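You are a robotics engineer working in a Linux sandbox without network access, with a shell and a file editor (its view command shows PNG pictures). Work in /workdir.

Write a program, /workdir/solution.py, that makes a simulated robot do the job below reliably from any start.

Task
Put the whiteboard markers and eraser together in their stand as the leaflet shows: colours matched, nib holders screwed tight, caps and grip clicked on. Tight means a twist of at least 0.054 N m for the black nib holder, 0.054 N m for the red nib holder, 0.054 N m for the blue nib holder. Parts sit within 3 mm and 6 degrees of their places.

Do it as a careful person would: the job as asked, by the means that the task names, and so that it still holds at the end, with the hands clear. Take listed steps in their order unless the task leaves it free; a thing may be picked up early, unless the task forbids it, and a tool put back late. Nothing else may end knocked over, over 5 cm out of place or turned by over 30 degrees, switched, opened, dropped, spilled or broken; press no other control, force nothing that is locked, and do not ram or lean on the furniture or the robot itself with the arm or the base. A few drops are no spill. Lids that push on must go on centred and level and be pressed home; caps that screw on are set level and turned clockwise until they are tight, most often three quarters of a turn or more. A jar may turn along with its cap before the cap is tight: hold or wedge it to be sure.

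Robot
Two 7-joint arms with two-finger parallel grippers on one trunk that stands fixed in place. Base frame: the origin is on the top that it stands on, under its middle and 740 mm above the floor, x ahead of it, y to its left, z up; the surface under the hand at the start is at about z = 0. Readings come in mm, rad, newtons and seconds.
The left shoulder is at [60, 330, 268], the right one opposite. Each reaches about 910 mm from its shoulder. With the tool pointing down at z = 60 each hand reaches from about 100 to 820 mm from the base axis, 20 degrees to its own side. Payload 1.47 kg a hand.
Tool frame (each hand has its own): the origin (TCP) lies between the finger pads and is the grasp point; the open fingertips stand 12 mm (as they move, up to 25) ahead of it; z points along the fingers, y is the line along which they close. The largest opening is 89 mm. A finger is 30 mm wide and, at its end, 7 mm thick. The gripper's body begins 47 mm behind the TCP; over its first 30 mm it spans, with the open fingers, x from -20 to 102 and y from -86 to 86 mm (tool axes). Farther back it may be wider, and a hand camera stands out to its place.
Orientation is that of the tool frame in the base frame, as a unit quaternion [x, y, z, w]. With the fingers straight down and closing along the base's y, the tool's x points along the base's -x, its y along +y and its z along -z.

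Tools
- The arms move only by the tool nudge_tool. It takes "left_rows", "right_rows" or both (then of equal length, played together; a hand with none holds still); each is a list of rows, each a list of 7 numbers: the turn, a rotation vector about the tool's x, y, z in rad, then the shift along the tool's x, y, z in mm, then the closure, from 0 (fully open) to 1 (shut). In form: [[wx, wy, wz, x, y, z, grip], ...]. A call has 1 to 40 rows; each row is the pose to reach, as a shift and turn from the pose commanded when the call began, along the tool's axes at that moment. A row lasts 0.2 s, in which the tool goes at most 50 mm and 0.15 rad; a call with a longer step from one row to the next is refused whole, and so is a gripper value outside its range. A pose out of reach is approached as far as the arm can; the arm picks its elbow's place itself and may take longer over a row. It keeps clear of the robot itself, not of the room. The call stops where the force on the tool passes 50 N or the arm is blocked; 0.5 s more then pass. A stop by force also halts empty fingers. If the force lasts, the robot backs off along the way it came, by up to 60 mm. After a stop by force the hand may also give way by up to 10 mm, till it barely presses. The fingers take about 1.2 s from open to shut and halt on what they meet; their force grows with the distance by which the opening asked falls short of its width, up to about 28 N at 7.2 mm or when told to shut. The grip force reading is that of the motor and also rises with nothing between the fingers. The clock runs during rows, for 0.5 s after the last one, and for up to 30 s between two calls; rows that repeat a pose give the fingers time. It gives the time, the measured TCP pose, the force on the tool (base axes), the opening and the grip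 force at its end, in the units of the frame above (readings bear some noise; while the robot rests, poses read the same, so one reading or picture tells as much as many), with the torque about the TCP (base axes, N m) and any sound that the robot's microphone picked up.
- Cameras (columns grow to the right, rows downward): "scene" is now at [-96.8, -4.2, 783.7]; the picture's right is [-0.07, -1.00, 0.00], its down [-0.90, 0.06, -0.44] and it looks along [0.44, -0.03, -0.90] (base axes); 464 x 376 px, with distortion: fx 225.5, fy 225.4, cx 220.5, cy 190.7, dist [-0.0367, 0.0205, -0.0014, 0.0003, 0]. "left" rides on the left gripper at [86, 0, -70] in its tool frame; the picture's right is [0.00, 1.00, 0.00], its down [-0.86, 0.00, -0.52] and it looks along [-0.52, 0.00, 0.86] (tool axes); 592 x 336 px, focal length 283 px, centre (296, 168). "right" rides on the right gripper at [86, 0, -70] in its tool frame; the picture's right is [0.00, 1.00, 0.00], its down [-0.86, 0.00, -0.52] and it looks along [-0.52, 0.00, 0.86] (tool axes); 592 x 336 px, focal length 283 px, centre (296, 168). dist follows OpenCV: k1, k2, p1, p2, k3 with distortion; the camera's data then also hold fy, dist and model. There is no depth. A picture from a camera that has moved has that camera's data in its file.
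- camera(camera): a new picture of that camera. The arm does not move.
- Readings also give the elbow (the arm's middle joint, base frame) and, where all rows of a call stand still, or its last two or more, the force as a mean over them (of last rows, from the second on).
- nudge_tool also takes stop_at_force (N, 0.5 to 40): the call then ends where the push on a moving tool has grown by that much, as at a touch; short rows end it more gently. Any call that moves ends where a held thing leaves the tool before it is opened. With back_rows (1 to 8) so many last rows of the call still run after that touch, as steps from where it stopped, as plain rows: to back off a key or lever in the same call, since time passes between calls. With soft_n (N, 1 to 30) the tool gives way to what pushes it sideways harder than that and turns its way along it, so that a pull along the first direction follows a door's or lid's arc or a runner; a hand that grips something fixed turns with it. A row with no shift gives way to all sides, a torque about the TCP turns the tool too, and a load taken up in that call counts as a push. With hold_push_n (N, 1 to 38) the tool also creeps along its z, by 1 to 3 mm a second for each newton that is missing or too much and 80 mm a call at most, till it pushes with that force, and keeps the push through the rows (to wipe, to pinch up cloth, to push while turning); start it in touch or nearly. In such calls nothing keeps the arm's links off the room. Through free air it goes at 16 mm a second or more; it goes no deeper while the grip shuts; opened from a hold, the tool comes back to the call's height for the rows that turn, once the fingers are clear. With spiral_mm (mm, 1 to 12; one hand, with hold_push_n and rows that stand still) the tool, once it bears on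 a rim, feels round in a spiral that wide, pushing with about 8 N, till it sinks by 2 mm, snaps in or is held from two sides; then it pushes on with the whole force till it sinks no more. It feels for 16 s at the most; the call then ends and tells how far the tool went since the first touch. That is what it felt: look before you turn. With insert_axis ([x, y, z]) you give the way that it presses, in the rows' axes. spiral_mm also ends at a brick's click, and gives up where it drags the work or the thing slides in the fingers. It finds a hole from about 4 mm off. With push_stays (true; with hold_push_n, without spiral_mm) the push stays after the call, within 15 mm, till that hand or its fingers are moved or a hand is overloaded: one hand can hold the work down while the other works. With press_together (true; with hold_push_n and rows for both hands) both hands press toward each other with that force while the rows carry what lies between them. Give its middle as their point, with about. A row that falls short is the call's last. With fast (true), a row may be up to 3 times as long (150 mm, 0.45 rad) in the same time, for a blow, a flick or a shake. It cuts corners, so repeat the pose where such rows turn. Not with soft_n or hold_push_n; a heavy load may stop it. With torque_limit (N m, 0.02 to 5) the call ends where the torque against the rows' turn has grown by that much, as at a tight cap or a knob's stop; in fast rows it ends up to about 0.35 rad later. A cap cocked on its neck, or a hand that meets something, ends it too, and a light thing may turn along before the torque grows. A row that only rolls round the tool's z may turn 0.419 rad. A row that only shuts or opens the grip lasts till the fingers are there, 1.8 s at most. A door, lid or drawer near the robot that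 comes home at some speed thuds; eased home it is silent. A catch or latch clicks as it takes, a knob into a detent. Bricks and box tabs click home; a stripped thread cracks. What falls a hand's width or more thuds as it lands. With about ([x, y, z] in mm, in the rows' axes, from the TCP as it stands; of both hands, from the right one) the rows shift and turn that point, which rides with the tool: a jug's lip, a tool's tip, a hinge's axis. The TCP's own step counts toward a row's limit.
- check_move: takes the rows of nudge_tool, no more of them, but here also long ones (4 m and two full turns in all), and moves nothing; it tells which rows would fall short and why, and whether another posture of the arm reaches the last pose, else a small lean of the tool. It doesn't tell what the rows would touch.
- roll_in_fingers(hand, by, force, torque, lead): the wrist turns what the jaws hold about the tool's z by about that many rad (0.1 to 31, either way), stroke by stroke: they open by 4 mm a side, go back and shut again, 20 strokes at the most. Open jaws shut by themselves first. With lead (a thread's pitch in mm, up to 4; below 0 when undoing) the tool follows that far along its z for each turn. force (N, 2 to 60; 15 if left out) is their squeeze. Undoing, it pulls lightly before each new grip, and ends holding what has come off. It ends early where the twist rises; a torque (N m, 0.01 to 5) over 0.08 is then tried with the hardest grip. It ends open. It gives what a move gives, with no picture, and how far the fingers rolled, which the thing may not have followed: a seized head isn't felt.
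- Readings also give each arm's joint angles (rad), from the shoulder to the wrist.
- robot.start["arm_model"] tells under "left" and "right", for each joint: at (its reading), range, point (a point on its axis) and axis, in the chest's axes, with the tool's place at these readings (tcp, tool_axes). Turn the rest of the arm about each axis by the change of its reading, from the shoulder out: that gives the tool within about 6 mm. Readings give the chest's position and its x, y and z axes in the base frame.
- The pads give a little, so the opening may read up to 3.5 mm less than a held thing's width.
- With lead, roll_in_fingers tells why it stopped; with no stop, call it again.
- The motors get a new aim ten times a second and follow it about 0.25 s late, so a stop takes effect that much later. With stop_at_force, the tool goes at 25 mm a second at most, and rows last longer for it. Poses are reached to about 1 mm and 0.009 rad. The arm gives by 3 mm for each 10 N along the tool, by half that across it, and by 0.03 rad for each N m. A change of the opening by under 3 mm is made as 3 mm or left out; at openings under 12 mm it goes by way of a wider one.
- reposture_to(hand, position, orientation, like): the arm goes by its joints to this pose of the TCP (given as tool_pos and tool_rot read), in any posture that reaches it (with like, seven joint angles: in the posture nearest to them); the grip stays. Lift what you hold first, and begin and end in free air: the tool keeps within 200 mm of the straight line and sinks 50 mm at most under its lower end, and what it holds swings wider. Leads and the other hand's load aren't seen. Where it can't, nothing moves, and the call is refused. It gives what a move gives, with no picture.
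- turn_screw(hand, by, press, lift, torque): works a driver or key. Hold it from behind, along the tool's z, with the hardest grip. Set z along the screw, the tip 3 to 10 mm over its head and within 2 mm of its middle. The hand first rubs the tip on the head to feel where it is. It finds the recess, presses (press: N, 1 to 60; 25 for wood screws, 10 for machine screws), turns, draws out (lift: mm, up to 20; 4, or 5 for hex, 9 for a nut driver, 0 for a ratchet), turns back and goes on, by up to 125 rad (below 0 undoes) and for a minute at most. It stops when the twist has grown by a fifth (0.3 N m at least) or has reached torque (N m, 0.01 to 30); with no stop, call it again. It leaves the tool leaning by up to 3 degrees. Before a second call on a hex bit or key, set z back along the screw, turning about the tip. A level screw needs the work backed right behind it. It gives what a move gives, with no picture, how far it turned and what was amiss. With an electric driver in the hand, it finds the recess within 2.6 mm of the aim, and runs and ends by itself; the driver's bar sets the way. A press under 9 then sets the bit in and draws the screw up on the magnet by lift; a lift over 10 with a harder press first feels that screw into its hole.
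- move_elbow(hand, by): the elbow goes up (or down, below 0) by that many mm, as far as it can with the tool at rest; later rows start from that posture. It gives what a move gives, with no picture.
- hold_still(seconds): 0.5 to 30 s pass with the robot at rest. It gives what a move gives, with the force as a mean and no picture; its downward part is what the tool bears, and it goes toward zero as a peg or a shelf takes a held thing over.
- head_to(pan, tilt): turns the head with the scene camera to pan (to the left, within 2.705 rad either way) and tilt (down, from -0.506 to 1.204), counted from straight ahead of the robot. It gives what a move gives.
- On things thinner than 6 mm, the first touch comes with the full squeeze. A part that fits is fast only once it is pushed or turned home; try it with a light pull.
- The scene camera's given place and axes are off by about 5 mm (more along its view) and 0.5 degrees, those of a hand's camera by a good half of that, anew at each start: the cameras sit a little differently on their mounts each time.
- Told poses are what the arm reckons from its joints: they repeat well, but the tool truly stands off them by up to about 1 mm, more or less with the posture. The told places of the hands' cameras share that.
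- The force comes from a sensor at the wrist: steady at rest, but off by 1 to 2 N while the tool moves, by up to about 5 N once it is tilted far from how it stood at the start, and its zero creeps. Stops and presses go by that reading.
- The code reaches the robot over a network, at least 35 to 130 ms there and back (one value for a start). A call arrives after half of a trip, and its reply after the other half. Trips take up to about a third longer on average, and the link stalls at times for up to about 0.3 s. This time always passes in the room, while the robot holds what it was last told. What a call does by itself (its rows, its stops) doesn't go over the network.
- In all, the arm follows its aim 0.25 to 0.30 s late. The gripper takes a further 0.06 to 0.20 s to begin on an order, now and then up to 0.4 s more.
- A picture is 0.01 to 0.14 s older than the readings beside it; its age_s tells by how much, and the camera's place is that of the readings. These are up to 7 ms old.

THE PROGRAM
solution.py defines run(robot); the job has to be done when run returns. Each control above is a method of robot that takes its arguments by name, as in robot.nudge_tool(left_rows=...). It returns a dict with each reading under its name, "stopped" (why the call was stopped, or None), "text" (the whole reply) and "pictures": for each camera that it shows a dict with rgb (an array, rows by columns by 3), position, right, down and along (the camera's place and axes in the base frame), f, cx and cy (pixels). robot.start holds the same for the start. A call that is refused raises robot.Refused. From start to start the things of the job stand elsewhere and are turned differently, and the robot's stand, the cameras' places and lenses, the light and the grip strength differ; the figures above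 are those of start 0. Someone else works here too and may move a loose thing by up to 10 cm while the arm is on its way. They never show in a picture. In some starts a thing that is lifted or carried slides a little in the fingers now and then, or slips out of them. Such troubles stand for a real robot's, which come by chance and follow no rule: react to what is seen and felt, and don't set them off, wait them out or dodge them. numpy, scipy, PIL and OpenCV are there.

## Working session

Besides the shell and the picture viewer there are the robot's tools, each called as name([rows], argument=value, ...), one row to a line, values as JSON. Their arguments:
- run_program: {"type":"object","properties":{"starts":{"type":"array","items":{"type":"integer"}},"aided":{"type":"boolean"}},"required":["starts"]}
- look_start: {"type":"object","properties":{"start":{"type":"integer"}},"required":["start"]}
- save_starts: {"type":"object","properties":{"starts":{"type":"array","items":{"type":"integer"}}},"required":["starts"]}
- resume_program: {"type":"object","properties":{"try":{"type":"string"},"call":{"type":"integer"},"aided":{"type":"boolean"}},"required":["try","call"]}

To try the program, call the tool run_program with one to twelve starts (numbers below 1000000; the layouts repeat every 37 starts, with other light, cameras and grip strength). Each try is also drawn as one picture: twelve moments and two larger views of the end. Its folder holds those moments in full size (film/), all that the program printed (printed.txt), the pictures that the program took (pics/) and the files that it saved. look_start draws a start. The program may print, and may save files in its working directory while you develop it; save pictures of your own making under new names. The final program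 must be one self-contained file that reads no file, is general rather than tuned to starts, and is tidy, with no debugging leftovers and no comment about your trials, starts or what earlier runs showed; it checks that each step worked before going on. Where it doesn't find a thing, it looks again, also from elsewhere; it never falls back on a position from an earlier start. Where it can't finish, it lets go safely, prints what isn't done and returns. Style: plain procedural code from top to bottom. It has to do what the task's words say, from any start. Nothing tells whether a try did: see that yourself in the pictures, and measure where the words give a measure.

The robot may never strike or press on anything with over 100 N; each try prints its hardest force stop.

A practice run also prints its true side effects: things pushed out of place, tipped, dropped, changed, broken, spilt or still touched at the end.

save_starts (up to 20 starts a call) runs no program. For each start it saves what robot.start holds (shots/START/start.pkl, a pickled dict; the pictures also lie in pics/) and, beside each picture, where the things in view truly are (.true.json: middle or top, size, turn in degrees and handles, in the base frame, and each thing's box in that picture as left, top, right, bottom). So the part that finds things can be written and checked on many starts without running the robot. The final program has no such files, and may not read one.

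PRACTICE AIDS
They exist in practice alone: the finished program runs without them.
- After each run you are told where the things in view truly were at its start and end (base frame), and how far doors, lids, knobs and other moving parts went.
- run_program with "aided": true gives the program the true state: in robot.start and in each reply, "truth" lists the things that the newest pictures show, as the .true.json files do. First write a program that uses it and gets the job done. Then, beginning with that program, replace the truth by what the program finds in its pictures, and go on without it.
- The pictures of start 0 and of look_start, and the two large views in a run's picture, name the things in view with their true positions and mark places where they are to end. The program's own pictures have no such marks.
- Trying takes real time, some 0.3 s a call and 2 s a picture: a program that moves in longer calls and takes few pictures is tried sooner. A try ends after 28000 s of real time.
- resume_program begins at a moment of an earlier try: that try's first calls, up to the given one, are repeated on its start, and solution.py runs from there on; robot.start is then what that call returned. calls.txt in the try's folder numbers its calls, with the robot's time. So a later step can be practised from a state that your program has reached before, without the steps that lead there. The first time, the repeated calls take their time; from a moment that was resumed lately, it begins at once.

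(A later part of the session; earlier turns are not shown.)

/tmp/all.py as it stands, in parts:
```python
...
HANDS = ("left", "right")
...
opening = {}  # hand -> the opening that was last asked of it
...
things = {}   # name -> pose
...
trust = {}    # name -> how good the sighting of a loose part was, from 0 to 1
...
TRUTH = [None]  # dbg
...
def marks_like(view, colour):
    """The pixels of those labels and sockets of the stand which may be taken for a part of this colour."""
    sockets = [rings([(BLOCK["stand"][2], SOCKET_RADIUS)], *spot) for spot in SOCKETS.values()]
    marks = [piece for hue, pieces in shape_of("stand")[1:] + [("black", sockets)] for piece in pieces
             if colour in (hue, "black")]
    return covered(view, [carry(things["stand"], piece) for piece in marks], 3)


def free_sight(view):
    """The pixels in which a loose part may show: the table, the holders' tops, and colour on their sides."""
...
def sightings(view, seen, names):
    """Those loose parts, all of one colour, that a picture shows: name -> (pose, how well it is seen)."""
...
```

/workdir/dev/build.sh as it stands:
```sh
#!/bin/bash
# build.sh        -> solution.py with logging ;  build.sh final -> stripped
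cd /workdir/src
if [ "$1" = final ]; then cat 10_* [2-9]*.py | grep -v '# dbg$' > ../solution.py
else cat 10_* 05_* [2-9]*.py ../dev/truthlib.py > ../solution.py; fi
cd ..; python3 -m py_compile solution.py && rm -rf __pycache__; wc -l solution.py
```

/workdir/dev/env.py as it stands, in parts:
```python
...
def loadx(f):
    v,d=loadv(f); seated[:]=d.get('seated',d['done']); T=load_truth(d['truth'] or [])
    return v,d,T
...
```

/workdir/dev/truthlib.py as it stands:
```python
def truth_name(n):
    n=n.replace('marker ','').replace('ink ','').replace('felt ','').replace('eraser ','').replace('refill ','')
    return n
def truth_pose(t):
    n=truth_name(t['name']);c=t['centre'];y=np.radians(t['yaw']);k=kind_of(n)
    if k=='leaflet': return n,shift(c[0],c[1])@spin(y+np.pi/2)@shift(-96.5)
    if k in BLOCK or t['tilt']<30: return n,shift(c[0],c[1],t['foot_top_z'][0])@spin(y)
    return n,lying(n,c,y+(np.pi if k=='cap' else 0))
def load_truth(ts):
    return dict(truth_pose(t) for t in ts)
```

```bash
cd /workdir; cat src/60_skills.py
```

```text
# ---------------------------------------------------------------------------------------- looking

def arrive(robot, plan):
    """Go to the first pose of a plan; where that fails, the plan is shunned from then on."""
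    _, hand, chain, poses = plan
    if travel(robot, hand, chain) and settle(robot, hand, poses[0], 1.5):
        return True
    note("not arrived", hand, chain[0], joints_of(hand))  # dbg
    shunned.append(plan)
    return False


def arrive_by(robot, planner):
    """Plan and go, anew where the way proves shut; gives the plan that got there, or None."""
    for _ in range(3):
        plan = planner()
        if not plan or arrive(robot, plan):
            return plan
    return None


def look(robot, hand, focus=None, earlier=()):
    view = take_picture(robot, hand)
    take_stock([*earlier, view], focus)
    return view


def look_from(robot, plan, focus=None, earlier=()):
    """Carry out a plan for a view; gives the picture, or None."""
    if plan is None:
        return None
    set_fingers(robot, plan[1], FULLY_OPEN)
    return look(robot, plan[1], focus, earlier) if arrive(robot, plan) else None


def scan(robot, names):
    """Look over the table, outward from where the things were last seen, till they and the holders are found."""
    cells, spare = table_cells(25)
    doubt, views = 1.0 * (spare > 0), []
    for attempt in range(50):
        sought = next((name for name in missing_holders() + names if name not in things), None)
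        if not sought or len(views) == 24:
            break
        off = np.linalg.norm((cells - last_seen.get(sought, MIDDLE))[:, :2], axis=1)
        likely = np.exp(-off / (200 + 5 * len(views) ** 2)) * doubt
        candidates = np.argsort(-likely)[:300:3]
        nearness = np.exp(-np.linalg.norm(cells[candidates, None] - cells, axis=2) ** 2 / 150 ** 2)
        spot = cells[candidates[np.argmax(nearness @ likely * doubt[candidates])]]
        doubt[np.linalg.norm(cells - spot, axis=1) < 60] *= 0.3
        headings = ALL_ROUND[::2] + chance.random()
        away = 270 if sought in last_seen and len(views) < 2 else 400
        some = headings if len(views) < 6 else chance.permutation(headings)[:4]
        if attempt % 5 == 2 and sought in let_go_at and "stand" in things:  # it may have dropped on its seat
            spot, away, some = seated_top_of(sought), 240, chance.permutation(headings)[:4]
        elif attempt % 2 and sought in glimpsed:
            spot, away = glimpsed.pop(sought), 300
        note("find", sought, "spot", spot, "doubt %.0f" % doubt.sum())  # dbg
        plan = plan_view(spot, away, (0.3, 0.65), some) or plan_view(spot, 290, (0.1, 0.5, 0.9), headings)
        view = look_from(robot, plan, earlier=views[-4:])
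        if view:
            views.append(view)
            doubt[well_seen(view, cells)] *= 0.06
    return all(name in things for name in missing_holders() + names)


def find(robot, names):
    """Make sure of the things' places; the stand and the rack come first, as the parts are told from them."""
    return scan(robot, []) and scan(robot, names)


def is_in_place(robot, name):
    """See that a part stands in its seat: from where the nearer hand is, and in doubt from better places."""
    view, denials = look(robot, min(HANDS, key=lambda hand: distance(tool_of(hand), things[name]))), 0
    for slants in ((0.65, 0.9), (0.5, 0.8), None):
        shown = is_shown(view, name, things[name]) if view and "stand" in things else None
        denials += shown is False
        if shown or denials == 2 or slants is None or not find(robot, []):
            return shown or not denials
        view = look_from(robot, plan_view(seated_top_of(name), 210, slants, ALL_ROUND[::2] + chance.random()))


def tell_ends_apart(robot, name):
    """Look at a lying cap, or at a block on edge, from either end, till it is clear which is the lower one."""
    for slant, side in ((0.95, 0), (0.95, 0.4), (0.78, 0.55)):
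        if name in oriented or name not in things:
            return
        axis = heading_of(things[name][:3, 2])
        headings = [axis + turn + offset for turn in (0, np.pi) for offset in {-side, side}]
        look_from(robot, plan_view(middle_of(name), 190, (slant,), headings, skip=[name]), name)


# --------------------------------------------------------------------------------------- handling

def grips(hand, thickness):
    return -3.5 < width_of(hand) - thickness < 2


def holds_well(hand):
    """The fingers close further when a part has slid to their edge."""
    return hand in held and width_of(hand) > girth[hand] - 1.3


def height_over(hand, pose):
    return tool_of(hand)[2, 3] - pose[2, 3]


def bear(robot, hand, unloaded, push, aim=None):
    """Bring the tool's push to a force (base axes), in small steps that may keep it over an aim."""
    give, was_missing = 0.52, 0
    for _ in range(14):
        here, missing = tool_of(hand), push + force_on(hand) - unloaded
        if abs(missing[2]) < 2 and np.linalg.norm(missing[:2]) < 2 + (aim is not None) * abs(push[2]) / 6:
            return
        if missing[2] * was_missing < -6:  # overshot: the arm is stiff in this posture
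            give = max(0.55 * give, 0.25)
        target, was_missing = here if aim is None else aim, missing[2]
        move = np.clip((target - here)[:3, 3] + 0.3 * missing, -2.5, 2.5)
        move[2] = np.clip(give * missing[2], -4.5, 6)
        nudge(robot, hand, [row_for(hand, np.cross(here[:3, 2], target[:3, 2]) @ here[:3, :3], move @ here[:3, :3])])
        note("   bear", push, force_on(hand) - unloaded, (tool_of(hand) - target)[:3, 3], sounds[-1:])  # dbg


def ease_off(robot, hand, unloaded, aim=None):
    bear(robot, hand, unloaded, np.zeros(3), aim)


def squeezed(name, tool):
    """The pose of a part that lay askew between the fingers, once they have turned it into line with them."""
    turn = wrap(2 * (heading_of(tool[:3, 1]) - heading_of(things[name][:3, 2])) + np.pi) / 2
    return frame(waist_of(name)) @ spin(turn) @ frame(-waist_of(name)) @ things[name]


def pick_up(robot, name, plan):
    """Take a part as planned, after a last look at it."""
    _, hand, _, (above, tool) = plan
    believed, width = things[name], span_of(name, tool)
    set_fingers(robot, hand, width)
    if not arrive(robot, plan):
        return False
    look(robot, hand, name)
    if name not in things:
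        return False
    change = things[name] @ inverse(believed)
    above, tool = change @ above, change @ tool
    if (distance(things[name], believed) > 15 or np.linalg.norm(turn_between(things[name], believed)) > 0.3
            or hand_room(tool, hand_balls(width), obstacles([name])) < -3):
        note("moved", name, believed[:3, 3], things[name][:3, 3])  # dbg
        return False
    if settle(robot, hand, above) and not glide(robot, hand, tool, 5, stop_at_force=5):
        note("touched", name, (tool_of(hand) - tool)[:3, 3], force_on(hand))  # dbg
        glide(robot, hand, shift(z=1.5) @ tool_of(hand))
    elif is_at(hand, tool, 4):
        settle(robot, hand, tool)
    if not is_at(hand, tool, 4) or np.linalg.norm((tool_of(hand) - tool)[:2, 3]) > 2.5:
        note("SHORT", name, (tool_of(hand) - tool)[:3, 3])  # dbg
        shunned.append(plan)
        glide(robot, hand, above, 12)
        return False
    set_fingers(robot, hand, 0)
    note("gripped", name, hand, width_of(hand), (tool_of(hand) - tool)[:3, 3], force_on(hand))  # dbg
    askew = 0.15 < abs(tool[:3, 1] @ things[name][:3, 2]) < 0.985
    thinnest = STEM if askew and kind_of(name) == "nib holder" else min(thickness_of(name), width - FINGER_GAP)
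    if thinnest - 3.5 < width_of(hand) < width - FINGER_GAP + 5:
        (taken_upright.add if is_upright(things[name]) else taken_upright.discard)(name)
        pose = squeezed(name, tool) if askew and width_of(hand) < thickness_of(name) + 4 else things[name]
        held[hand], girth[hand] = (name, inverse(tool) @ pose), width_of(hand)
        above = above @ inverse(tool) @ tool_of(hand)
    else:
        set_fingers(robot, hand, width)
    lose_track(name)
    let_go_at.pop(name, None)
    glide(robot, hand, above, 12)
    slide = slide_of(look(robot, hand), hand) if hand in held and name in BLOCK else 0
    if abs(slide) > 8:
        note("SLID", name, slide)  # dbg
        held[hand] = name, held[hand][1] @ shift(slide)
        lay_down(robot, hand)
    return hand in held


def rake_out(robot, name, plan):
    """Push or roll a part to where the fingers can get round it; afterwards it has to be found anew."""
    (_, hand, _, (above, start, end)), believed = plan, middle_of(name)
    set_fingers(robot, hand, 0)
    if not arrive(robot, plan):
        return
    look(robot, hand, name)
    if name in things and np.linalg.norm(middle_of(name) - believed) < 4:
        glide(robot, hand, start, 2.5, stop_at_force=3)
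        note("rake", name, (tool_of(hand) - start)[:3, 3], force_on(hand), (end - start)[:3, 3], start[:3, 2])  # dbg
        goal = end @ inverse(start) @ tool_of(hand)
        if not is_at(hand, start, 9) or not glide(robot, hand, goal, 5, stop_at_force=7):
            shunned.append(plan)
        note("raked", name, (tool_of(hand) - end)[:3, 3], force_on(hand))  # dbg
        glide(robot, hand, above @ inverse(start) @ tool_of(hand), 12)
        lose_track(name)


def release(robot, hand, name, pose, way_out):
    """Open the fingers from a part that now rests at the pose, and draw them away."""
    held.pop(hand, None)
    things[name], trust[name], let_go_at[name] = pose, 1, middle_of(name, pose)
    if name in BLOCK:  # it may topple, and has to be looked at again
        del trust[name]
        oriented.pop(name, None)
    set_fingers(robot, hand, width_of(hand) + FINGER_GAP)
    glide(robot, hand, way_out, 12)


def lay_down(robot, hand):
    """Set the part in a hand down on a free spot of the table; failing that, on whatever is below it."""
    for _ in range(4):
        plan = hand in held and find(robot, []) and hand in held and plan_laying(hand)
        if plan and arrive(robot, plan) and hand in held:
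            (name, grasp), (above, tool), unloaded = held[hand], plan[3], force_on(hand)
            if is_bare(look(robot, hand), middle_of(name, tool @ grasp)):
                glide(robot, hand, shift(z=20) @ tool, 8, stop_at_force=4)
                glide(robot, hand, tool, 2.5, stop_at_force=3)
            if hand in held and height_over(hand, tool) < 15:
                ease_off(robot, hand, unloaded)
                release(robot, hand, name, shift(z=-0.5) @ tool @ grasp, above)
                note("laid", name, things[name][:3, 3])  # dbg
                return
            glide(robot, hand, above)
            shunned.append(plan)
    if hand in held:
        (name, grasp), above = held[hand], tool_of(hand)
        note("LAST RESORT", name, above[:3, 3])  # dbg
        glide(robot, hand, shift(z=-above[2, 3]) @ above, 8, stop_at_force=3)
        release(robot, hand, name, tool_of(hand) @ grasp, above)
        lose_track(name)


def move_aside(robot, name):
    """Take a part and set it down on a free spot; tells whether there was a way to take it."""
    plan = plan_move(name)
    if plan and pick_up(robot, name, plan):
        lay_down(robot, plan[1])
    return bool(plan)


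def make_room(robot, name):
    """Free a part that the fingers can't get round: move its loose neighbours away, or else rake it out."""
    away = {other: gaps(np.vstack(body_of(other)), np.array(solids_of(name))).min()
            for other in PARTS if other in things and other not in [name, *seated, *racked]}
    if not any(move_aside(robot, other) for other in sorted(away, key=away.get) if away[other] < 40):
        plan = name not in racked and plan_rake(name)
        if plan:
            rake_out(robot, name, plan)
        elif not any(move_aside(robot, other) for other in sorted(away, key=away.get) if 40 <= away[other] < 90):
            lose_track(name)


def line_up(robot, hand):
    """Look at the stand and the held part, and bring the part over its seat; gives the poses of seating."""
    for _ in range(3):
        if not holds_well(hand):
            return None
        look(robot, hand)
        if "stand" not in things:
            return None
        name, grasp = held[hand]
        turn = heading_of((inverse(seat_of(name)) @ tool_of(hand) @ grasp)[:2, 0])
        if kind_of(name) in BLOCK:
            turn = np.round(turn / np.pi) * np.pi
        poses = seating(name, seat_of(name) @ spin(turn) @ inverse(grasp))
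        if not is_at(hand, poses[1], 25) or hand_room(poses[2], hand_balls(width_of(hand)), obstacles([name])) < -5:
            return None
        if is_at(hand, poses[1], 4):
            return poses
        settle(robot, hand, poses[1])
    return None


def tap_round(robot, hand, spots):
    """Press the held part lightly on what it rests on, at one spot after another; tells whether it sank."""
    sunk = tool_of(hand)[2, 3] - 1.6
    step_through(robot, hand, [(0, 0, -2), (0, 0, -3.5)])
    for x, y in np.diff(spots, axis=0, append=spots[:1]):
        note("   tap", "%.1f" % (tool_of(hand)[2, 3] - sunk - 1.6), tool_of(hand)[:2, 3], force_on(hand))  # dbg
        if not holds_well(hand) or tool_of(hand)[2, 3] < sunk:
            break
        step_through(robot, hand, [(0, 0, 5.5), (x, y, 5.5), (x, y, 5.5), (x, y, 2), (x, y, 0)])
    return tool_of(hand)[2, 3] < sunk


def wriggle(robot, hand, unloaded):
    """Feel for a barrel's socket in a spiral, and twist the barrel where it sticks; tells whether it sank."""
    grasp, sunk = held[hand][1], tool_of(hand)[2, 3] - 7
    nudge(robot, hand, [row_for(hand)] * 2, hold_push_n=6, spiral_mm=4, insert_axis=(-grasp[:3, 2]).tolist())
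    for turn in (0.3, -0.3, -0.3, 0.3):
        note("   tap", "%.1f" % (tool_of(hand)[2, 3] - sunk - 7), tool_of(hand)[:2, 3], force_on(hand))  # dbg
        if not holds_well(hand) or tool_of(hand)[2, 3] < sunk:
            break
        bear(robot, hand, unloaded, -5 * UP)
        nudge(robot, hand, [row_for(hand, turn * k / 3 * grasp[:3, 2]) for k in (1, 2, 3)], about=grasp[:3, 3].tolist())
    return tool_of(hand)[2, 3] < sunk


def level_shift(tool, across, along):
    return shift(*(across * np.cross(tool[:3, 1], UP) + along * tool[:3, 1]))


def feel_slide(robot, hand, above, name):
    """Touch the held part on the rim of its seat; gives how much lower it hangs in the fingers than was thought."""
    balls, solids = hand_balls(width_of(hand)), obstacles([RESTS_ON[name]])
    starts = [level_shift(above, *side * np.array(ON_RIM[kind_of(name)])) @ above for side in (1, -1)]
    start = max(starts, key=lambda pose: hand_room(shift(z=-WAITS_ABOVE) @ pose, balls, solids))
    settle(robot, hand, start, stop_at_force=5)
    touched = not glide(robot, hand, shift(z=-WAITS_ABOVE - 5.5) @ start, 2.5, stop_at_force=3.5)
    slide = height_over(hand, start) + WAITS_ABOVE
    note("felt", touched, "%.1f" % slide, force_on(hand))  # dbg
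    glide(robot, hand, start)
    return slide if touched else 0


def lower_into_seat(robot, hand, let_go, entrance):
    """Lower the held part till it rests, feeling for the way in where it meets a rim; tells whether it is in."""
    kind, unloaded = kind_of(held[hand][0]), force_on(hand)
    hangs = kind == "cartridge"
    for _ in range(6):
        lowest = shift(z=-height_over(hand, let_go) - (0 if hangs else 5)) @ tool_of(hand)
        rests = not glide(robot, hand, lowest, 2.5, stop_at_force=3.5) or (force_on(hand) - unloaded)[2] > 1.5
        height = height_over(hand, let_go)
        deep = height < SEATED_WITHIN[kind] or "snap" in sounds
        note("down", kind, rests, (tool_of(hand) - let_go)[:3, 3], force_on(hand) - unloaded, width_of(hand))  # dbg
        astray = height > entrance + 12 or (hangs and height < entrance - 4.5)  # that low, it is beside the barrel
        if not holds_well(hand) or not rests or astray or (deep and kind != "nib holder"):
            break
        if kind == "barrel":
            sank = wriggle(robot, hand, unloaded)
        else:
            spread = TAP_SPREAD[kind] * (1 if height > entrance - 8 else 0.5)
            sank = tap_round(robot, hand, THREAD_TAPS[:6 if height < 0.7 else None] if deep else RIM_TAPS * spread)
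        ease_off(robot, hand, unloaded)
        if not sank:
            break
    ease_off(robot, hand, unloaded)
    if kind == "nib holder":  # one that sinks nowhere has caught its thread, and would draw the barrel out with it
        return hand in held and rests and (deep or holds_well(hand) and height < entrance + 3)
    return holds_well(hand) and deep and (rests or hangs)


def put_in(robot, hand):
    """Bring the held part into its seat and let it go there."""
    name, grasp = held[hand]
    kind = kind_of(name)
    plan = arrive_by(robot, lambda: find(robot, []) and holds_well(hand) and plan_seating(hand, name, grasp))
    if not plan or not holds_well(hand) or not settle(robot, hand, plan[3][1], stop_at_force=5):
        return False
    for attempt, offset in enumerate((0, 4.5, -4.5)):
        poses = line_up(robot, hand)
        if not poses:
            break
        high, above, let_go = (level_shift(pose, offset, 0) @ pose for pose in poses)
        entrance = (above - let_go)[2, 3] - WAITS_ABOVE
        if kind in ON_RIM:
            let_go = shift(z=feel_slide(robot, hand, above, name)) @ let_go
        ready = settle(robot, hand, above, stop_at_force=5) and holds_well(hand)
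        if ready and lower_into_seat(robot, hand, let_go, entrance):
            release(robot, hand, name, waiting_pose_of(name), high)
            return True
        upside_down = kind == "cap" and attempt and height_over(hand, let_go) > 20
        settle(robot, hand, shift(z=-height_over(hand, above)) @ tool_of(hand))
        if hand in held and upside_down:
            held[hand], oriented[name] = (name, end_for_end(name, grasp)), 0
            taken_upright.discard(name)
            break
    glide(robot, hand, shift(z=-height_over(hand, plan[3][0])) @ tool_of(hand))
    return False


def over_seat(robot, name, plan, width):
    """Go above a part that waits in its seat and look again; gives the plan's poses, brought up to date."""
    if plan is None:
        return None
    planned = seat_of(name)
    set_fingers(robot, plan[1], max(width, 40))
    if not arrive(robot, plan):
        return None
    view = look(robot, plan[1])
    if "stand" not in things or distance(seat_of(name), planned) > 12 or is_shown(view, name, things[name]) is False:
        return None
    set_fingers(robot, plan[1], width)
    poses = [seat_of(name) @ inverse(planned) @ pose for pose in plan[3]]
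    return poses if settle(robot, plan[1], poses[0]) else None


def twist(robot, hand, angle, **options):
    count = int(abs(angle) / 0.4) + 1
    nudge(robot, hand, [row_for(hand, (0, 0, angle * k / count)) for k in range(1, count + 1)], **options)


def screw_tight(robot, name):
    """Run a nib holder down under a light push, then twist it home."""
    plan = plan_strokes(name)
    poses = over_seat(robot, name, plan, STEM + FINGER_GAP)
    if not poses:
        return False
    hand, start, stroke = plan[1], poses[1], sum(turn_between(a, b)[2] for a, b in zip(poses, poses[1:]))
    turned, hard_turn, tight = 0.0, 0.0, False
    while not tight and stroke > 0.4 and turned < 2.5 * RUN_DOWN and hard_turn < min(4 * stroke + 2, 14):
        aim = shift(z=max(RESTS_HIGH["nib holder"] + 2.5 - turned * PITCH / (2 * np.pi), 2)) @ start
        if not settle(robot, hand, aim, **({} if turned else {"stop_at_force": 5})):
            if now["stopped"]:
                break
            start, stroke = start @ spin(0.15), stroke - 0.15  # the arm falls short of the stroke's start
            continue
        unloaded = force_on(hand)
        set_fingers(robot, hand, 0)
        note("stroke", name, hand, "%.1f of %.1f" % (turned, stroke), width_of(hand), force_on(hand) - unloaded, joints_of(hand), TWIST(name))  # dbg
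        if not STEM - 3.5 < width_of(hand) < thickness_of(name) + 2:
            break
        if turned < RUN_DOWN or not grips(hand, STEM):
            twist(robot, hand, stroke, hold_push_n=6 if turned < RUN_DOWN else 14)
            note("   turned", (tool_of(hand) - poses[1])[:3, 3], force_on(hand) - unloaded, now[hand + "_moment"])  # dbg
        else:
            hard_turn += stroke
            tight = twist_home(robot, hand, aim, unloaded, stroke)
        made = wrap(heading_of(aim[:2, 0]) - heading_of(tool_of(hand)[:2, 0]), -0.5)
        turned, stroke = turned + made, stroke if made > stroke - 0.2 else made - 0.15
        ease_off(robot, hand, unloaded, aim)
        set_fingers(robot, hand, STEM + FINGER_GAP)
        if not tight:
            twist(robot, hand, -made)
    if not tight:
        shunned.append(plan)
    note("screwed", name, tight, TWIST(name))  # dbg
    set_fingers(robot, hand, STEM + FINGER_GAP)
    glide(robot, hand, shift(z=50) @ tool_of(hand), 12)
    return tight


def twist_home(robot, hand, aim, unloaded, stroke):
    """One stroke with the barrel wedged in its socket; tells whether the twist rose well past tight.

    The push goes down and along the stand, toward its middle, where it can neither slide nor tip it.
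    """
    slack, steps, high_readings = now[hand + "_moment"][2], max(int(stroke / 0.3), 6), 0
    bear(robot, hand, unloaded, -30 * UP, aim)
    for count in range(steps):
        bear(robot, hand, unloaded, min(6 + 0.5 * count, 10) * things["stand"][:3, 0] - 32 * UP)
        twist(robot, hand, stroke / steps)
        high_readings += count > 0 and now[hand + "_moment"][2] - slack > 1.35 * TIGHT
        note("   hard", (tool_of(hand) - aim)[:3, 3], force_on(hand) - unloaded, now[hand + "_moment"], slack, TWIST(seated[-1]))  # dbg
        if high_readings == 2:
            break
    bear(robot, hand, unloaded, -30 * UP)
    return high_readings == 2


def press_home(robot, name):
    """Press on a cap or the grip with shut fingers till it snaps on."""
    plan = plan_press(name)
    poses = over_seat(robot, name, plan, 0)
    if not poses:
        return False
    hand, (above, tool) = plan[1], poses
    unloaded = force_on(hand)
    if glide(robot, hand, shift(z=10) @ tool, 5, stop_at_force=4):
        glide(robot, hand, shift(z=-4) @ tool, 1.5, stop_at_force=3)
    aim = tool_of(hand)
    note("press", name, (aim - tool)[:3, 3], force_on(hand) - unloaded)  # dbg
    if -2.5 < height_over(hand, tool) < 5:
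        for force in (10, 16, 22, 28, 33, 37, 41, 44):
            bear(robot, hand, unloaded, -force * UP, aim)
            if "snap" in sounds and force > 25:
                break
    ease_off(robot, hand, unloaded, aim)
    glide(robot, hand, above, 12)
    return "snap" in sounds
```

```bash
cd /workdir; cat > dev/t_853b.py <<'EOF'
exec(open('/workdir/dev/env.py').read())
name='red nib holder'
v,d,T=loadx('/workdir/runs/060_start853/v033.pkl'); trust.clear(); things.pop(name,None); TRUTH[0]=d['truth']
for h in HANDS: opening[h]=88
things[name]=sightings(v,free_sight(v)*(1-marks_like(v,'red')),[name])[name][0]
for f in (plan_pick,plan_move,plan_rake):
    t=time.time();p=f(name);print(f.__name__,p and (round(p[0],1),p[1],np.round(p[3][1][:3,3]),np.round(p[3][1][:3,2],2),np.round(p[3][1][:3,1],2), np.round(p[3][-1][:3,3]-p[3][1][:3,3])),'%.0fs'%(time.time()-t))
EOF
python dev/t_853b.py 2>&1 | sed 's/array//g' | tail
```

```text
plan_pick None 0s
plan_move (np.float64(5.7), 'left', ([250., 192.,  62.]), ([-0.31, -0.86, -0.41]), ([-0.94,  0.34,  0.  ]), ([0., 0., 0.])) 0s
plan_rake (np.float64(2.7), 'left', ([284., 184.,  65.]), ([-0.58, -0.61, -0.54]), ([-0.73,  0.69,  0.  ]), ([-148.,  -23.,    0.])) 0s
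```

```bash
cd /workdir; python dev/lint.py; dev/build.sh final; grep -nE "note\(|TRUTH|truth|dbg|open\(|pickle|CHOICE|print\(" solution.py; cp solution.py /tmp/final_061.py
```

```text
unused globals ['run']
2312 solution.py
2298:        print("Nothing is done: the table was not found.")
2310:        print("Not done: " + ", ".join(left_over))
2312:        print("The markers and the eraser are together in their stand.")
```

run_program(starts=[1000,1001,1002,1003,1004,1005,1006,1007,1008,1009,1010,1011], aided=false)

```text
start 1000: the program ran to its end; ended at 2519 s after 1967 calls; force stops 0; side effects: none; picture: runs/061_start1000/film.png
truly, at the start (base frame, mm): marker stand middle [186.0, -234.0, 18.0], turned 97.0 degrees; black marker barrel middle [183.0, -515.0, 48.0], turned 89.0 degrees; black ink cartridge middle [128.0, -459.0, 49.0], turned 89.0 degrees; red marker barrel middle [184.0, -460.0, 48.0], turned 89.0 degrees; red ink cartridge middle [126.0, -569.0, 49.0], turned 89.0 degrees; blue marker barrel middle [182.0, -570.0, 48.0], turned 89.0 degrees; blue ink cartridge middle [127.0, -514.0, 49.0], turned 89.0 degrees; felt pad middle [376.0, -12.0, 9.0], turned -101.0 degrees; black nib holder middle [158.0, -39.0, 9.0], turned -176.0 degrees; black marker cap middle [93.0, 80.0, 11.0], turned -17.0 degrees; red nib holder middle [79.0, -38.0, 9.0], turned 167.0 degrees; red marker cap middle [-35.0, -108.0, 11.0], turned -61.0 degrees; blue nib holder middle [350.0, 114.0, 9.0], turned -47.0 degrees; blue marker cap middle [11.0, -234.0, 11.0], turned 88.0 degrees; eraser grip middle [190.0, 88.0, 10.0], turned -58.0 degrees; refill rack middle [155.0, -515.0, 15.0], turned 89.0 degrees
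truly, at the end (base frame, mm): marker stand middle [184.0, -233.0, 18.0], turned 97.0 degrees; black marker barrel middle [191.0, -354.0, 51.0], turned -152.0 degrees; red marker barrel middle [183.0, -296.0, 51.0], turned 68.0 degrees; blue marker barrel middle [177.0, -238.0, 51.0], turned 24.0 degrees; felt pad middle [173.0, -145.0, 40.0], turned 97.0 degrees; black nib holder middle [191.0, -354.0, 110.0], turned -179.0 degrees; black marker cap middle [191.0, -354.0, 123.0], turned 63.0 degrees; red nib holder middle [183.0, -296.0, 110.0], turned -40.0 degrees; red marker cap middle [183.0, -296.0, 123.0], turned 28.0 degrees; blue nib holder middle [177.0, -238.0, 110.0], turned -134.0 degrees; blue marker cap middle [177.0, -238.0, 123.0], turned 57.0 degrees; eraser grip middle [173.0, -145.0, 55.0], turned 97.0 degrees
The markers and the eraser are together in their stand.

start 1001: the program ran to its end; ended at 1106 s after 710 calls; force stops 0; side effects: none; picture: runs/061_start1001/film.png
truly, at the start (base frame, mm): marker stand middle [262.0, 80.0, 18.0], turned -87.0 degrees; black marker barrel middle [245.0, 366.0, 48.0], turned -106.0 degrees; black ink cartridge middle [283.0, 297.0, 49.0], turned -106.0 degrees; red marker barrel middle [229.0, 313.0, 48.0], turned -106.0 degrees; red ink cartridge middle [314.0, 402.0, 49.0], turned -106.0 degrees; blue marker barrel middle [261.0, 418.0, 48.0], turned -106.0 degrees; blue ink cartridge middle [299.0, 350.0, 49.0], turned -106.0 degrees; felt pad middle [411.0, 86.0, 9.0], turned -159.0 degrees; black nib holder middle [204.0, -290.0, 9.0], turned -76.0 degrees; black marker cap middle [195.0, -205.0, 11.0], turned -133.0 degrees; red nib holder middle [261.0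, -195.0, 9.0], turned 86.0 degrees; red marker cap middle [273.0, -307.0, 11.0], turned -6.0 degrees; blue nib holder middle [343.0, -353.0, 9.0], turned -92.0 degrees; blue marker cap middle [91.0, 9.0, 11.0], turned 20.0 degrees; eraser grip middle [413.0, -55.0, 10.0], turned 1.0 degrees; leaflet middle [604.0, -14.0, 133.0], turned -86.0 degrees
truly, at the end (base frame, mm): marker stand middle [261.0, 80.0, 18.0], turned -87.0 degrees; black marker barrel middle [263.0, 200.0, 51.0], turned 61.0 degrees; red marker barrel middle [266.0, 142.0, 51.0], turned 51.0 degrees; blue marker barrel middle [269.0, 84.0, 51.0], turned 4.0 degrees; felt pad middle [265.0, -9.0, 40.0], turned 93.0 degrees; black marker cap middle [263.0, 200.0, 123.0], turned -163.0 degrees; red nib holder middle [266.0, 142.0, 110.0], turned 129.0 degrees; red marker cap middle [266.0, 142.0, 123.0], turned 17.0 degrees; blue nib holder middle [269.0, 84.0, 110.0], turned 149.0 degrees; blue marker cap middle [269.0, 84.0, 123.0], turned 174.0 degrees; eraser grip middle [265.0, -9.0, 55.0], turned -87.0 degrees
The markers and the eraser are together in their stand.

start 1002: the program ran to its end; ended at 1187 s after 771 calls; force stops 0; side effects: none; picture: runs/061_start1002/film.png
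truly, at the start (base frame, mm): marker stand middle [247.0, 171.0, 18.0], turned -17.0 degrees; black marker barrel middle [225.0, 400.0, 48.0], turned -76.0 degrees; black ink cartridge middle [293.0, 360.0, 49.0], turned -76.0 degrees; red marker barrel middle [238.0, 347.0, 48.0], turned -76.0 degrees; red ink cartridge middle [267.0, 467.0, 49.0], turned -76.0 degrees; blue marker barrel middle [212.0, 454.0, 48.0], turned -76.0 degrees; blue ink cartridge middle [280.0, 413.0, 49.0], turned -76.0 degrees; felt pad middle [321.0, -64.0, 9.0], turned -31.0 degrees; black nib holder middle [397.0, -274.0, 9.0], turned 85.0 degrees; black marker cap middle [152.0, 57.0, 11.0], turned 30.0 degrees; red nib holder middle [37.0, -100.0, 9.0], turned 127.0 degrees; red marker cap middle [383.0, -155.0, 11.0], turned -43.0 degrees; blue nib holder middle [266.0, 49.0, 9.0], turned -51.0 degrees; blue marker cap middle [428.0, -28.0, 11.0], turned 16.0 degrees; eraser grip middle [282.0, -224.0, 10.0], turned 138.0 degrees; leaflet middle [589.0, 151.0, 133.0], turned -90.0 degrees
truly, at the end (base frame, mm): marker stand middle [251.0, 161.0, 18.0], turned -14.0 degrees; black marker barrel middle [136.0, 197.0, 51.0], turned -118.0 degrees; red marker barrel middle [193.0, 184.0, 51.0], turned 95.0 degrees; blue marker barrel middle [249.0, 170.0, 51.0], turned 81.0 degrees; felt pad middle [336.0, 141.0, 40.0], turned 166.0 degrees; black marker cap middle [136.0, 197.0, 123.0], turned -29.0 degrees; red marker cap middle [193.0, 184.0, 123.0], turned -29.0 degrees; blue marker cap middle [249.0, 170.0, 123.0], turned 47.0 degrees; eraser grip middle [336.0, 141.0, 55.0], turned 166.0 degrees
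The markers and the eraser are together in their stand.

start 1003: the program ran to its end; ended at 1053 s after 684 calls; force stops 0; side effects: none; picture: runs/061_start1003/film.png
truly, at the start (base frame, mm): marker stand middle [253.0, 36.0, 18.0], turned -91.0 degrees; black ink cartridge middle [393.0, 326.0, 49.0], turned -71.0 degrees; red marker barrel middle [340.0, 308.0, 48.0], turned -71.0 degrees; blue ink cartridge middle [375.0, 378.0, 49.0], turned -71.0 degrees; felt pad middle [400.0, 117.0, 9.0], turned -107.0 degrees; black nib holder middle [324.0, -378.0, 9.0], turned -129.0 degrees; black marker cap middle [216.0, -227.0, 11.0], turned 140.0 degrees; red nib holder middle [118.0, 57.0, 9.0], turned 119.0 degrees; red marker cap middle [373.0, -147.0, 11.0], turned -116.0 degrees; blue nib holder middle [444.0, -212.0, 9.0], turned 147.0 degrees; blue marker cap middle [93.0, -114.0, 11.0], turned 102.0 degrees; eraser grip middle [301.0, -227.0, 10.0], turned -79.0 degrees; refill rack middle [348.0, 369.0, 15.0], turned -71.0 degrees; leaflet middle [640.0, 23.0, 133.0], turned -97.0 degrees
truly, at the end (base frame, mm): marker stand middle [251.0, 37.0, 18.0], turned -91.0 degrees; black marker barrel middle [261.0, 157.0, 51.0], turned 164.0 degrees; red marker barrel middle [261.0, 99.0, 51.0], turned 140.0 degrees; blue marker barrel middle [259.0, 42.0, 51.0], turned 69.0 degrees; felt pad middle [250.0, -50.0, 40.0], turned -91.0 degrees; black marker cap middle [261.0, 157.0, 123.0], turned -36.0 degrees; red marker cap middle [261.0, 99.0, 123.0], turned -31.0 degrees; blue nib holder middle [259.0, 42.0, 110.0], turned 175.0 degrees; blue marker cap middle [259.0, 42.0, 123.0], turned 11.0 degrees; eraser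 grip middle [250.0, -50.0, 55.0], turned -91.0 degrees
The markers and the eraser are together in their stand.

start 1004: the program ran to its end; ended at 1073 s after 685 calls; force stops 0; side effects: none; picture: runs/061_start1004/film.png
truly, at the start (base frame, mm): marker stand middle [166.0, 21.0, 18.0], turned 64.0 degrees; black marker barrel middle [374.0, 229.0, 48.0], turned -86.0 degrees; black ink cartridge middle [434.0, 178.0, 49.0], turned -86.0 degrees; red marker barrel middle [378.0, 174.0, 48.0], turned -86.0 degrees; red ink cartridge middle [426.0, 288.0, 49.0], turned -86.0 degrees; blue marker barrel middle [370.0, 284.0, 48.0], turned -86.0 degrees; blue ink cartridge middle [430.0, 233.0, 49.0], turned -86.0 degrees; felt pad middle [331.0, -21.0, 9.0], turned 79.0 degrees; black nib holder middle [328.0, -121.0, 9.0], turned -152.0 degrees; black marker cap middle [235.0, -174.0, 11.0], turned -160.0 degrees; red nib holder middle [410.0, 85.0, 9.0], turned 120.0 degrees; red marker cap middle [362.0, -292.0, 11.0], turned 135.0 degrees; blue nib holder middle [254.0, -328.0, 9.0], turned -148.0 degrees; blue marker cap middle [298.0, -229.0, 11.0], turned 43.0 degrees; eraser grip middle [477.0, -219.0, 10.0], turned 22.0 degrees; refill rack middle [402.0, 231.0, 15.0], turned -86.0 degrees
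truly, at the end (base frame, mm): marker stand middle [164.0, 22.0, 18.0], turned 64.0 degrees; red marker barrel middle [130.0, -30.0, 51.0], turned 84.0 degrees; blue marker barrel middle [155.0, 22.0, 51.0], turned 58.0 degrees; felt pad middle [203.0, 101.0, 40.0], turned 64.0 degrees; black marker cap middle [103.0, -82.0, 123.0], turned 0.0 degrees; red nib holder middle [130.0, -30.0, 110.0], turned 165.0 degrees; red marker cap middle [130.0, -30.0, 123.0], turned 5.0 degrees; blue nib holder middle [155.0, 22.0, 110.0], turned -138.0 degrees; blue marker cap middle [155.0, 22.0, 123.0], turned 19.0 degrees; eraser grip middle [203.0, 101.0, 55.0], turned 64.0 degrees
The markers and the eraser are together in their stand.

start 1005: the program ran to its end; ended at 1102 s after 738 calls; force stops 0; side effects: none; picture: runs/061_start1005/film.png
truly, at the start (base frame, mm): marker stand middle [248.0, 181.0, 18.0], turned -175.0 degrees; black ink cartridge middle [326.0, 329.0, 49.0], turned -57.0 degrees; red marker barrel middle [279.0, 299.0, 48.0], turned -57.0 degrees; blue ink cartridge middle [297.0, 375.0, 49.0], turned -57.0 degrees; felt pad middle [131.0, -97.0, 9.0], turned -11.0 degrees; black nib holder middle [114.0, -4.0, 9.0], turned -180.0 degrees; black marker cap middle [249.0, -22.0, 11.0], turned 72.0 degrees; red nib holder middle [252.0, -163.0, 9.0], turned -59.0 degrees; red marker cap middle [185.0, 22.0, 11.0], turned 22.0 degrees; blue nib holder middle [260.0, -310.0, 9.0], turned 162.0 degrees; blue marker cap middle [230.0, -241.0, 11.0], turned -90.0 degrees; eraser grip middle [472.0, -144.0, 10.0], turned -57.0 degrees; refill rack middle [273.0, 360.0, 15.0], turned -57.0 degrees; leaflet middle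 [569.0, 166.0, 133.0], turned -97.0 degrees
truly, at the end (base frame, mm): marker stand middle [248.0, 180.0, 18.0], turned -175.0 degrees; black marker barrel middle [368.0, 183.0, 51.0], turned 154.0 degrees; red marker barrel middle [311.0, 177.0, 51.0], turned 139.0 degrees; blue marker barrel middle [252.0, 173.0, 51.0], turned 106.0 degrees; felt pad middle [161.0, 172.0, 40.0], turned 5.0 degrees; black nib holder middle [368.0, 183.0, 110.0], turned 154.0 degrees; black marker cap middle [368.0, 183.0, 123.0], turned -114.0 degrees; red nib holder middle [311.0, 177.0, 110.0], turned 48.0 degrees; red marker cap middle [311.0, 177.0, 123.0], turned -102.0 degrees; blue nib holder middle [252.0, 173.0, 110.0], turned 110.0 degrees; blue marker cap middle [252.0, 173.0, 123.0], turned -111.0 degrees; eraser grip middle [161.0, 172.0, 55.0], turned -175.0 degrees
The markers and the eraser are together in their stand.

start 1006: the program ran to its end; ended at 1146 s after 740 calls; force stops 0; side effects: none; picture: runs/061_start1006/film.png
truly, at the start (base frame, mm): marker stand middle [318.0, 179.0, 18.0], turned -171.0 degrees; black marker barrel middle [189.0, 359.0, 48.0], turned -64.0 degrees; black ink cartridge middle [264.0, 334.0, 49.0], turned -64.0 degrees; red marker barrel middle [213.0, 309.0, 48.0], turned -64.0 degrees; red ink cartridge middle [215.0, 433.0, 49.0], turned -64.0 degrees; blue marker barrel middle [165.0, 408.0, 48.0], turned -64.0 degrees; blue ink cartridge middle [239.0, 383.0, 49.0], turned -64.0 degrees; felt pad middle [387.0, -40.0, 9.0], turned 163.0 degrees; black nib holder middle [314.0, -262.0, 9.0], turned 146.0 degrees; black marker cap middle [143.0, -71.0, 11.0], turned -151.0 degrees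; red nib holder middle [433.0, 70.0, 9.0], turned -2.0 degrees; red marker cap middle [294.0, -153.0, 11.0], turned 138.0 degrees; blue nib holder middle [327.0, 52.0, 9.0], turned 29.0 degrees; blue marker cap middle [152.0, 81.0, 11.0], turned 12.0 degrees; eraser grip middle [390.0, -159.0, 10.0], turned 128.0 degrees; leaflet middle [620.0, 47.0, 133.0], turned -82.0 degrees
truly, at the end (base frame, mm): marker stand middle [318.0, 179.0, 18.0], turned -171.0 degrees; red marker barrel middle [380.0, 180.0, 51.0], turned 143.0 degrees; blue marker barrel middle [323.0, 172.0, 51.0], turned 24.0 degrees; felt pad middle [231.0, 166.0, 40.0], turned -171.0 degrees; black marker cap middle [438.0, 189.0, 123.0], turned -79.0 degrees; red nib holder middle [380.0, 180.0, 110.0], turned 176.0 degrees; red marker cap middle [380.0, 180.0, 123.0], turned -141.0 degrees; blue nib holder middle [323.0, 172.0, 110.0], turned 83.0 degrees; blue marker cap middle [323.0, 172.0, 123.0], turned -68.0 degrees; eraser grip middle [231.0, 166.0, 55.0], turned -171.0 degrees
The markers and the eraser are together in their stand.

start 1007: the program ran to its end; ended at 1188 s after 781 calls; force stops 0; side effects: none; picture: runs/061_start1007/film.png
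truly, at the start (base frame, mm): marker stand middle [458.0, -174.0, 18.0], turned -172.0 degrees; black marker barrel middle [182.0, 310.0, 48.0], turned -65.0 degrees; black ink cartridge middle [257.0, 284.0, 49.0], turned -65.0 degrees; red marker barrel middle [206.0, 261.0, 48.0], turned -65.0 degrees; red ink cartridge middle [210.0, 384.0, 49.0], turned -65.0 degrees; blue marker barrel middle [159.0, 360.0, 48.0], turned -65.0 degrees; blue ink cartridge middle [233.0, 334.0, 49.0], turned -65.0 degrees; felt pad middle [376.0, 86.0, 9.0], turned 21.0 degrees; black nib holder middle [165.0, -281.0, 9.0], turned 75.0 degrees; black marker cap middle [80.0, -177.0, 11.0], turned 26.0 degrees; red nib holder middle [211.0, 47.0, 9.0], turned -176.0 degrees; red marker cap middle [199.0, -18.0, 11.0], turned 114.0 degrees; blue nib holder middle [2.0, -85.0, 9.0], turned 142.0 degrees; blue marker cap middle [131.0, 168.0, 11.0], turned -109.0 degrees; eraser grip middle [304.0, -303.0, 10.0], turned -11.0 degrees; leaflet middle [582.0, 139.0, 133.0], turned -89.0 degrees
truly, at the end (base frame, mm): marker stand middle [458.0, -174.0, 18.0], turned -172.0 degrees; black marker barrel middle [578.0, -166.0, 51.0], turned 63.0 degrees; red marker barrel middle [521.0, -174.0, 51.0], turned 86.0 degrees; blue marker barrel middle [463.0, -181.0, 51.0], turned -82.0 degrees; felt pad middle [372.0, -186.0, 40.0], turned -172.0 degrees; black marker cap middle [578.0, -166.0, 123.0], turned -87.0 degrees; red marker cap middle [521.0, -174.0, 123.0], turned -168.0 degrees; blue nib holder middle [463.0, -181.0, 110.0], turned 97.0 degrees; blue marker cap middle [463.0, -181.0, 123.0], turned 117.0 degrees; eraser grip middle [372.0, -186.0, 55.0], turned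 8.0 degrees
The markers and the eraser are together in their stand.

start 1008: the program ran to its end; ended at 1061 s after 693 calls; force stops 0; side effects: none; picture: runs/061_start1008/film.png
truly, at the start (base frame, mm): marker stand middle [278.0, 74.0, 18.0], turned -94.0 degrees; black marker barrel middle [229.0, 339.0, 48.0], turned -86.0 degrees; black ink cartridge middle [289.0, 288.0, 49.0], turned -86.0 degrees; red marker barrel middle [233.0, 284.0, 48.0], turned -86.0 degrees; blue ink cartridge middle [285.0, 343.0, 49.0], turned -86.0 degrees; felt pad middle [398.0, 186.0, 9.0], turned 5.0 degrees; black nib holder middle [112.0, -105.0, 9.0], turned 94.0 degrees; black marker cap middle [312.0, -197.0, 11.0], turned 72.0 degrees; red nib holder middle [276.0, -148.0, 9.0], turned -152.0 degrees; red marker cap middle [253.0, -357.0, 11.0], turned 24.0 degrees; blue nib holder middle [396.0, 42.0, 9.0], turned 91.0 degrees; blue marker cap middle [309.0, -269.0, 11.0], turned -161.0 degrees; eraser grip middle [385.0, -180.0, 10.0], turned -69.0 degrees; leaflet middle [610.0, 150.0, 133.0], turned -102.0 degrees; refill rack middle [257.0, 341.0, 15.0], turned -86.0 degrees
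truly, at the end (base frame, mm): marker stand middle [279.0, 69.0, 18.0], turned -95.0 degrees; black marker barrel middle [296.0, 188.0, 51.0], turned 85.0 degrees; red marker barrel middle [292.0, 130.0, 51.0], turned 95.0 degrees; blue marker barrel middle [288.0, 72.0, 51.0], turned 74.0 degrees; felt pad middle [272.0, -18.0, 40.0], turned -95.0 degrees; black marker cap middle [296.0, 188.0, 123.0], turned 64.0 degrees; red marker cap middle [292.0, 130.0, 123.0], turned -46.0 degrees; blue nib holder middle [288.0, 72.0, 110.0], turned 48.0 degrees; blue marker cap middle [288.0, 72.0, 123.0], turned -30.0 degrees; eraser grip middle [272.0, -18.0, 55.0], turned -94.0 degrees
The markers and the eraser are together in their stand.

start 1009: the program ran to its end; ended at 1021 s after 680 calls; force stops 0; side effects: none; picture: runs/061_start1009/film.png
truly, at the start (base frame, mm): marker stand middle [269.0, -17.0, 18.0], turned -96.0 degrees; black marker barrel middle [284.0, 238.0, 48.0], turned -58.0 degrees; black ink cartridge middle [361.0, 221.0, 49.0], turned -58.0 degrees; red marker barrel middle [314.0, 191.0, 48.0], turned -58.0 degrees; red ink cartridge middle [303.0, 314.0, 49.0], turned -58.0 degrees; blue marker barrel middle [255.0, 284.0, 48.0], turned -58.0 degrees; blue ink cartridge middle [332.0, 268.0, 49.0], turned -58.0 degrees; felt pad middle [396.0, 84.0, 9.0], turned 38.0 degrees; black nib holder middle [205.0, -241.0, 9.0], turned -40.0 degrees; black marker cap middle [343.0, -228.0, 11.0], turned -88.0 degrees; red nib holder middle [273.0, -305.0, 9.0], turned -89.0 degrees; red marker cap middle [124.0, -161.0, 11.0], turned -165.0 degrees; blue nib holder middle [164.0, -60.0, 9.0], turned 137.0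 degrees; blue marker cap middle [456.0, -169.0, 11.0], turned 157.0 degrees; eraser grip middle [395.0, -405.0, 10.0], turned -46.0 degrees; refill rack middle [308.0, 253.0, 15.0], turned -58.0 degrees
truly, at the end (base frame, mm): marker stand middle [268.0, -19.0, 18.0], turned -95.0 degrees; black marker barrel middle [287.0, 100.0, 51.0], turned 126.0 degrees; red marker barrel middle [282.0, 42.0, 51.0], turned 113.0 degrees; blue marker barrel middle [276.0, -16.0, 51.0], turned 117.0 degrees; felt pad middle [259.0, -106.0, 40.0], turned -95.0 degrees; black marker cap middle [287.0, 100.0, 123.0], turned -35.0 degrees; red marker cap middle [282.0, 42.0, 123.0], turned -156.0 degrees; blue nib holder middle [276.0, -16.0, 110.0], turned 148.0 degrees; blue marker cap middle [276.0, -16.0, 123.0], turned 162.0 degrees; eraser grip middle [259.0, -106.0, 55.0], turned -95.0 degrees
The markers and the eraser are together in their stand.

start 1010: the program ran to its end; ended at 1103 s after 689 calls; force stops 0; side effects: none; picture: runs/061_start1010/film.png
truly, at the start (base frame, mm): marker stand middle [137.0, 77.0, 18.0], turned 81.0 degrees; black marker barrel middle [302.0, 338.0, 48.0], turned -69.0 degrees; black ink cartridge middle [374.0, 306.0, 49.0], turned -69.0 degrees; red marker barrel middle [321.0, 286.0, 48.0], turned -69.0 degrees; red ink cartridge middle [335.0, 409.0, 49.0], turned -69.0 degrees; blue ink cartridge middle [355.0, 357.0, 49.0], turned -69.0 degrees; felt pad middle [370.0, 68.0, 9.0], turned -5.0 degrees; black nib holder middle [284.0, -158.0, 9.0], turned -48.0 degrees; black marker cap middle [302.0, -58.0, 11.0], turned 150.0 degrees; red nib holder middle [402.0, -88.0, 9.0], turned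 -110.0 degrees; red marker cap middle [401.0, -186.0, 11.0], turned 88.0 degrees; blue nib holder middle [58.0, -148.0, 9.0], turned -49.0 degrees; blue marker cap middle [265.0, 105.0, 11.0], turned -151.0 degrees; eraser grip middle [155.0, -249.0, 10.0], turned 173.0 degrees; refill rack middle [328.0, 347.0, 15.0], turned -69.0 degrees; leaflet middle [608.0, 204.0, 133.0], turned -81.0 degrees
truly, at the end (base frame, mm): marker stand middle [137.0, 78.0, 18.0], turned 81.0 degrees; black marker barrel middle [111.0, -40.0, 51.0], turned 144.0 degrees; red marker barrel middle [120.0, 18.0, 51.0], turned 69.0 degrees; blue marker barrel middle [129.0, 75.0, 51.0], turned -96.0 degrees; felt pad middle [151.0, 164.0, 40.0], turned 81.0 degrees; black marker cap middle [111.0, -40.0, 123.0], turned 6.0 degrees; red marker cap middle [120.0, 18.0, 123.0], turned -7.0 degrees; blue marker cap middle [129.0, 75.0, 123.0], turned -12.0 degrees; eraser grip middle [151.0, 164.0, 55.0], turned 81.0 degrees
The markers and the eraser are together in their stand.

start 1011: the program ran to its end; ended at 1065 s after 728 calls; force stops 0; side effects: none; picture: runs/061_start1011/film.png
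truly, at the start (base frame, mm): marker stand middle [260.0, 248.0, 18.0], turned -89.0 degrees; black marker barrel middle [144.0, 538.0, 48.0], turned -87.0 degrees; black ink cartridge middle [202.0, 486.0, 49.0], turned -87.0 degrees; red marker barrel middle [146.0, 483.0, 48.0], turned -87.0 degrees; red ink cartridge middle [197.0, 596.0, 49.0], turned -87.0 degrees; blue marker barrel middle [141.0, 593.0, 48.0], turned -87.0 degrees; blue ink cartridge middle [200.0, 541.0, 49.0], turned -87.0 degrees; felt pad middle [436.0, -22.0, 9.0], turned 98.0 degrees; black nib holder middle [438.0, 169.0, 9.0], turned 78.0 degrees; black marker cap middle [265.0, 25.0, 11.0], turned 63.0 degrees; red nib holder middle [357.0, 228.0, 9.0], turned -87.0 degrees; red marker cap middle [430.0, 87.0, 11.0], turned -116.0 degrees; blue nib holder middle [171.0, -86.0, 9.0], turned -90.0 degrees; blue marker cap middle [346.0, 372.0, 11.0], turned 64.0 degrees; eraser grip middle [72.0, 170.0, 10.0], turned -64.0 degrees; refill rack middle [172.0, 540.0, 15.0], turned -87.0 degrees
truly, at the end (base frame, mm): marker stand middle [259.0, 248.0, 18.0], turned -88.0 degrees; black marker barrel middle [263.0, 369.0, 51.0], turned 79.0 degrees; red marker barrel middle [265.0, 311.0, 51.0], turned 31.0 degrees; blue marker barrel middle [267.0, 253.0, 51.0], turned -35.0 degrees; felt pad middle [261.0, 160.0, 40.0], turned -88.0 degrees; black marker cap middle [263.0, 369.0, 123.0], turned 79.0 degrees; red nib holder middle [265.0, 311.0, 110.0], turned 106.0 degrees; red marker cap middle [265.0, 311.0, 123.0], turned -26.0 degrees; blue nib holder middle [267.0, 253.0, 110.0], turned 89.0 degrees; blue marker cap middle [267.0, 253.0, 123.0], turned -69.0 degrees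; eraser grip middle [261.0, 160.0, 55.0], turned -88.0 degrees
The markers and the eraser are together in their stand.
```

```bash
cd /workdir; ls runs/061_start1000 | head; head -c 900 runs/061_start1000/calls.txt; echo; sed -n '700,706p' runs/061_start1000/calls.txt | cut -c1-260; awk '{print $0}' runs/061_start1000/calls.txt | wc -l
```

```text
calls.txt
film
film.png
pics
printed.txt
solution.py
1 1.9 s reposture_to
2 4.1 s reposture_to
3 4.2 s camera
4 7.1 s reposture_to
5 7.2 s camera
6 10.1 s reposture_to
7 12.7 s reposture_to
8 14.3 s nudge_tool
9 15.2 s nudge_tool
10 15.3 s camera
11 18.3 s reposture_to
12 20.0 s reposture_to
13 21.6 s reposture_to
14 24.1 s reposture_to
15 26.5 s reposture_to
16 26.7 s camera
17 30.9 s reposture_to
18 31.0 s camera
19 33.6 s reposture_to
20 35.9 s reposture_to
21 36.0 s camera
22 38.4 s reposture_to
23 40.4 s reposture_to
24 42.1 s reposture_to
25 44.6 s reposture_to
26 44.7 s camera
27 47.1 s reposture_to
28 47.2 s camera
29 51.4 s nudge_tool
30 53.1 s reposture_to
31 54.8 s reposture_to
32 56.5 s reposture_to
33 59.0 s reposture_to
34 61.5 s reposture_to
35 61.6 s camera
36 65.2 s nudge_tool
37 66.4 s nudge_tool
38 68.3 s nudge_tool
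39 70.0 s reposture_to
40 71.4 s reposture_to
41 72.8 s reposture_to
42 74.8 s nudge_tool
43 75.0 s camera
700 976.9 s nudge_tool
701 977.7 s nudge_tool
702 979.0 s nudge_tool
703 980.0 s nudge_tool
704 981.5 s nudge_tool
705 982.5 s nudge_tool
706 983.4 s nudge_tool
1963
```

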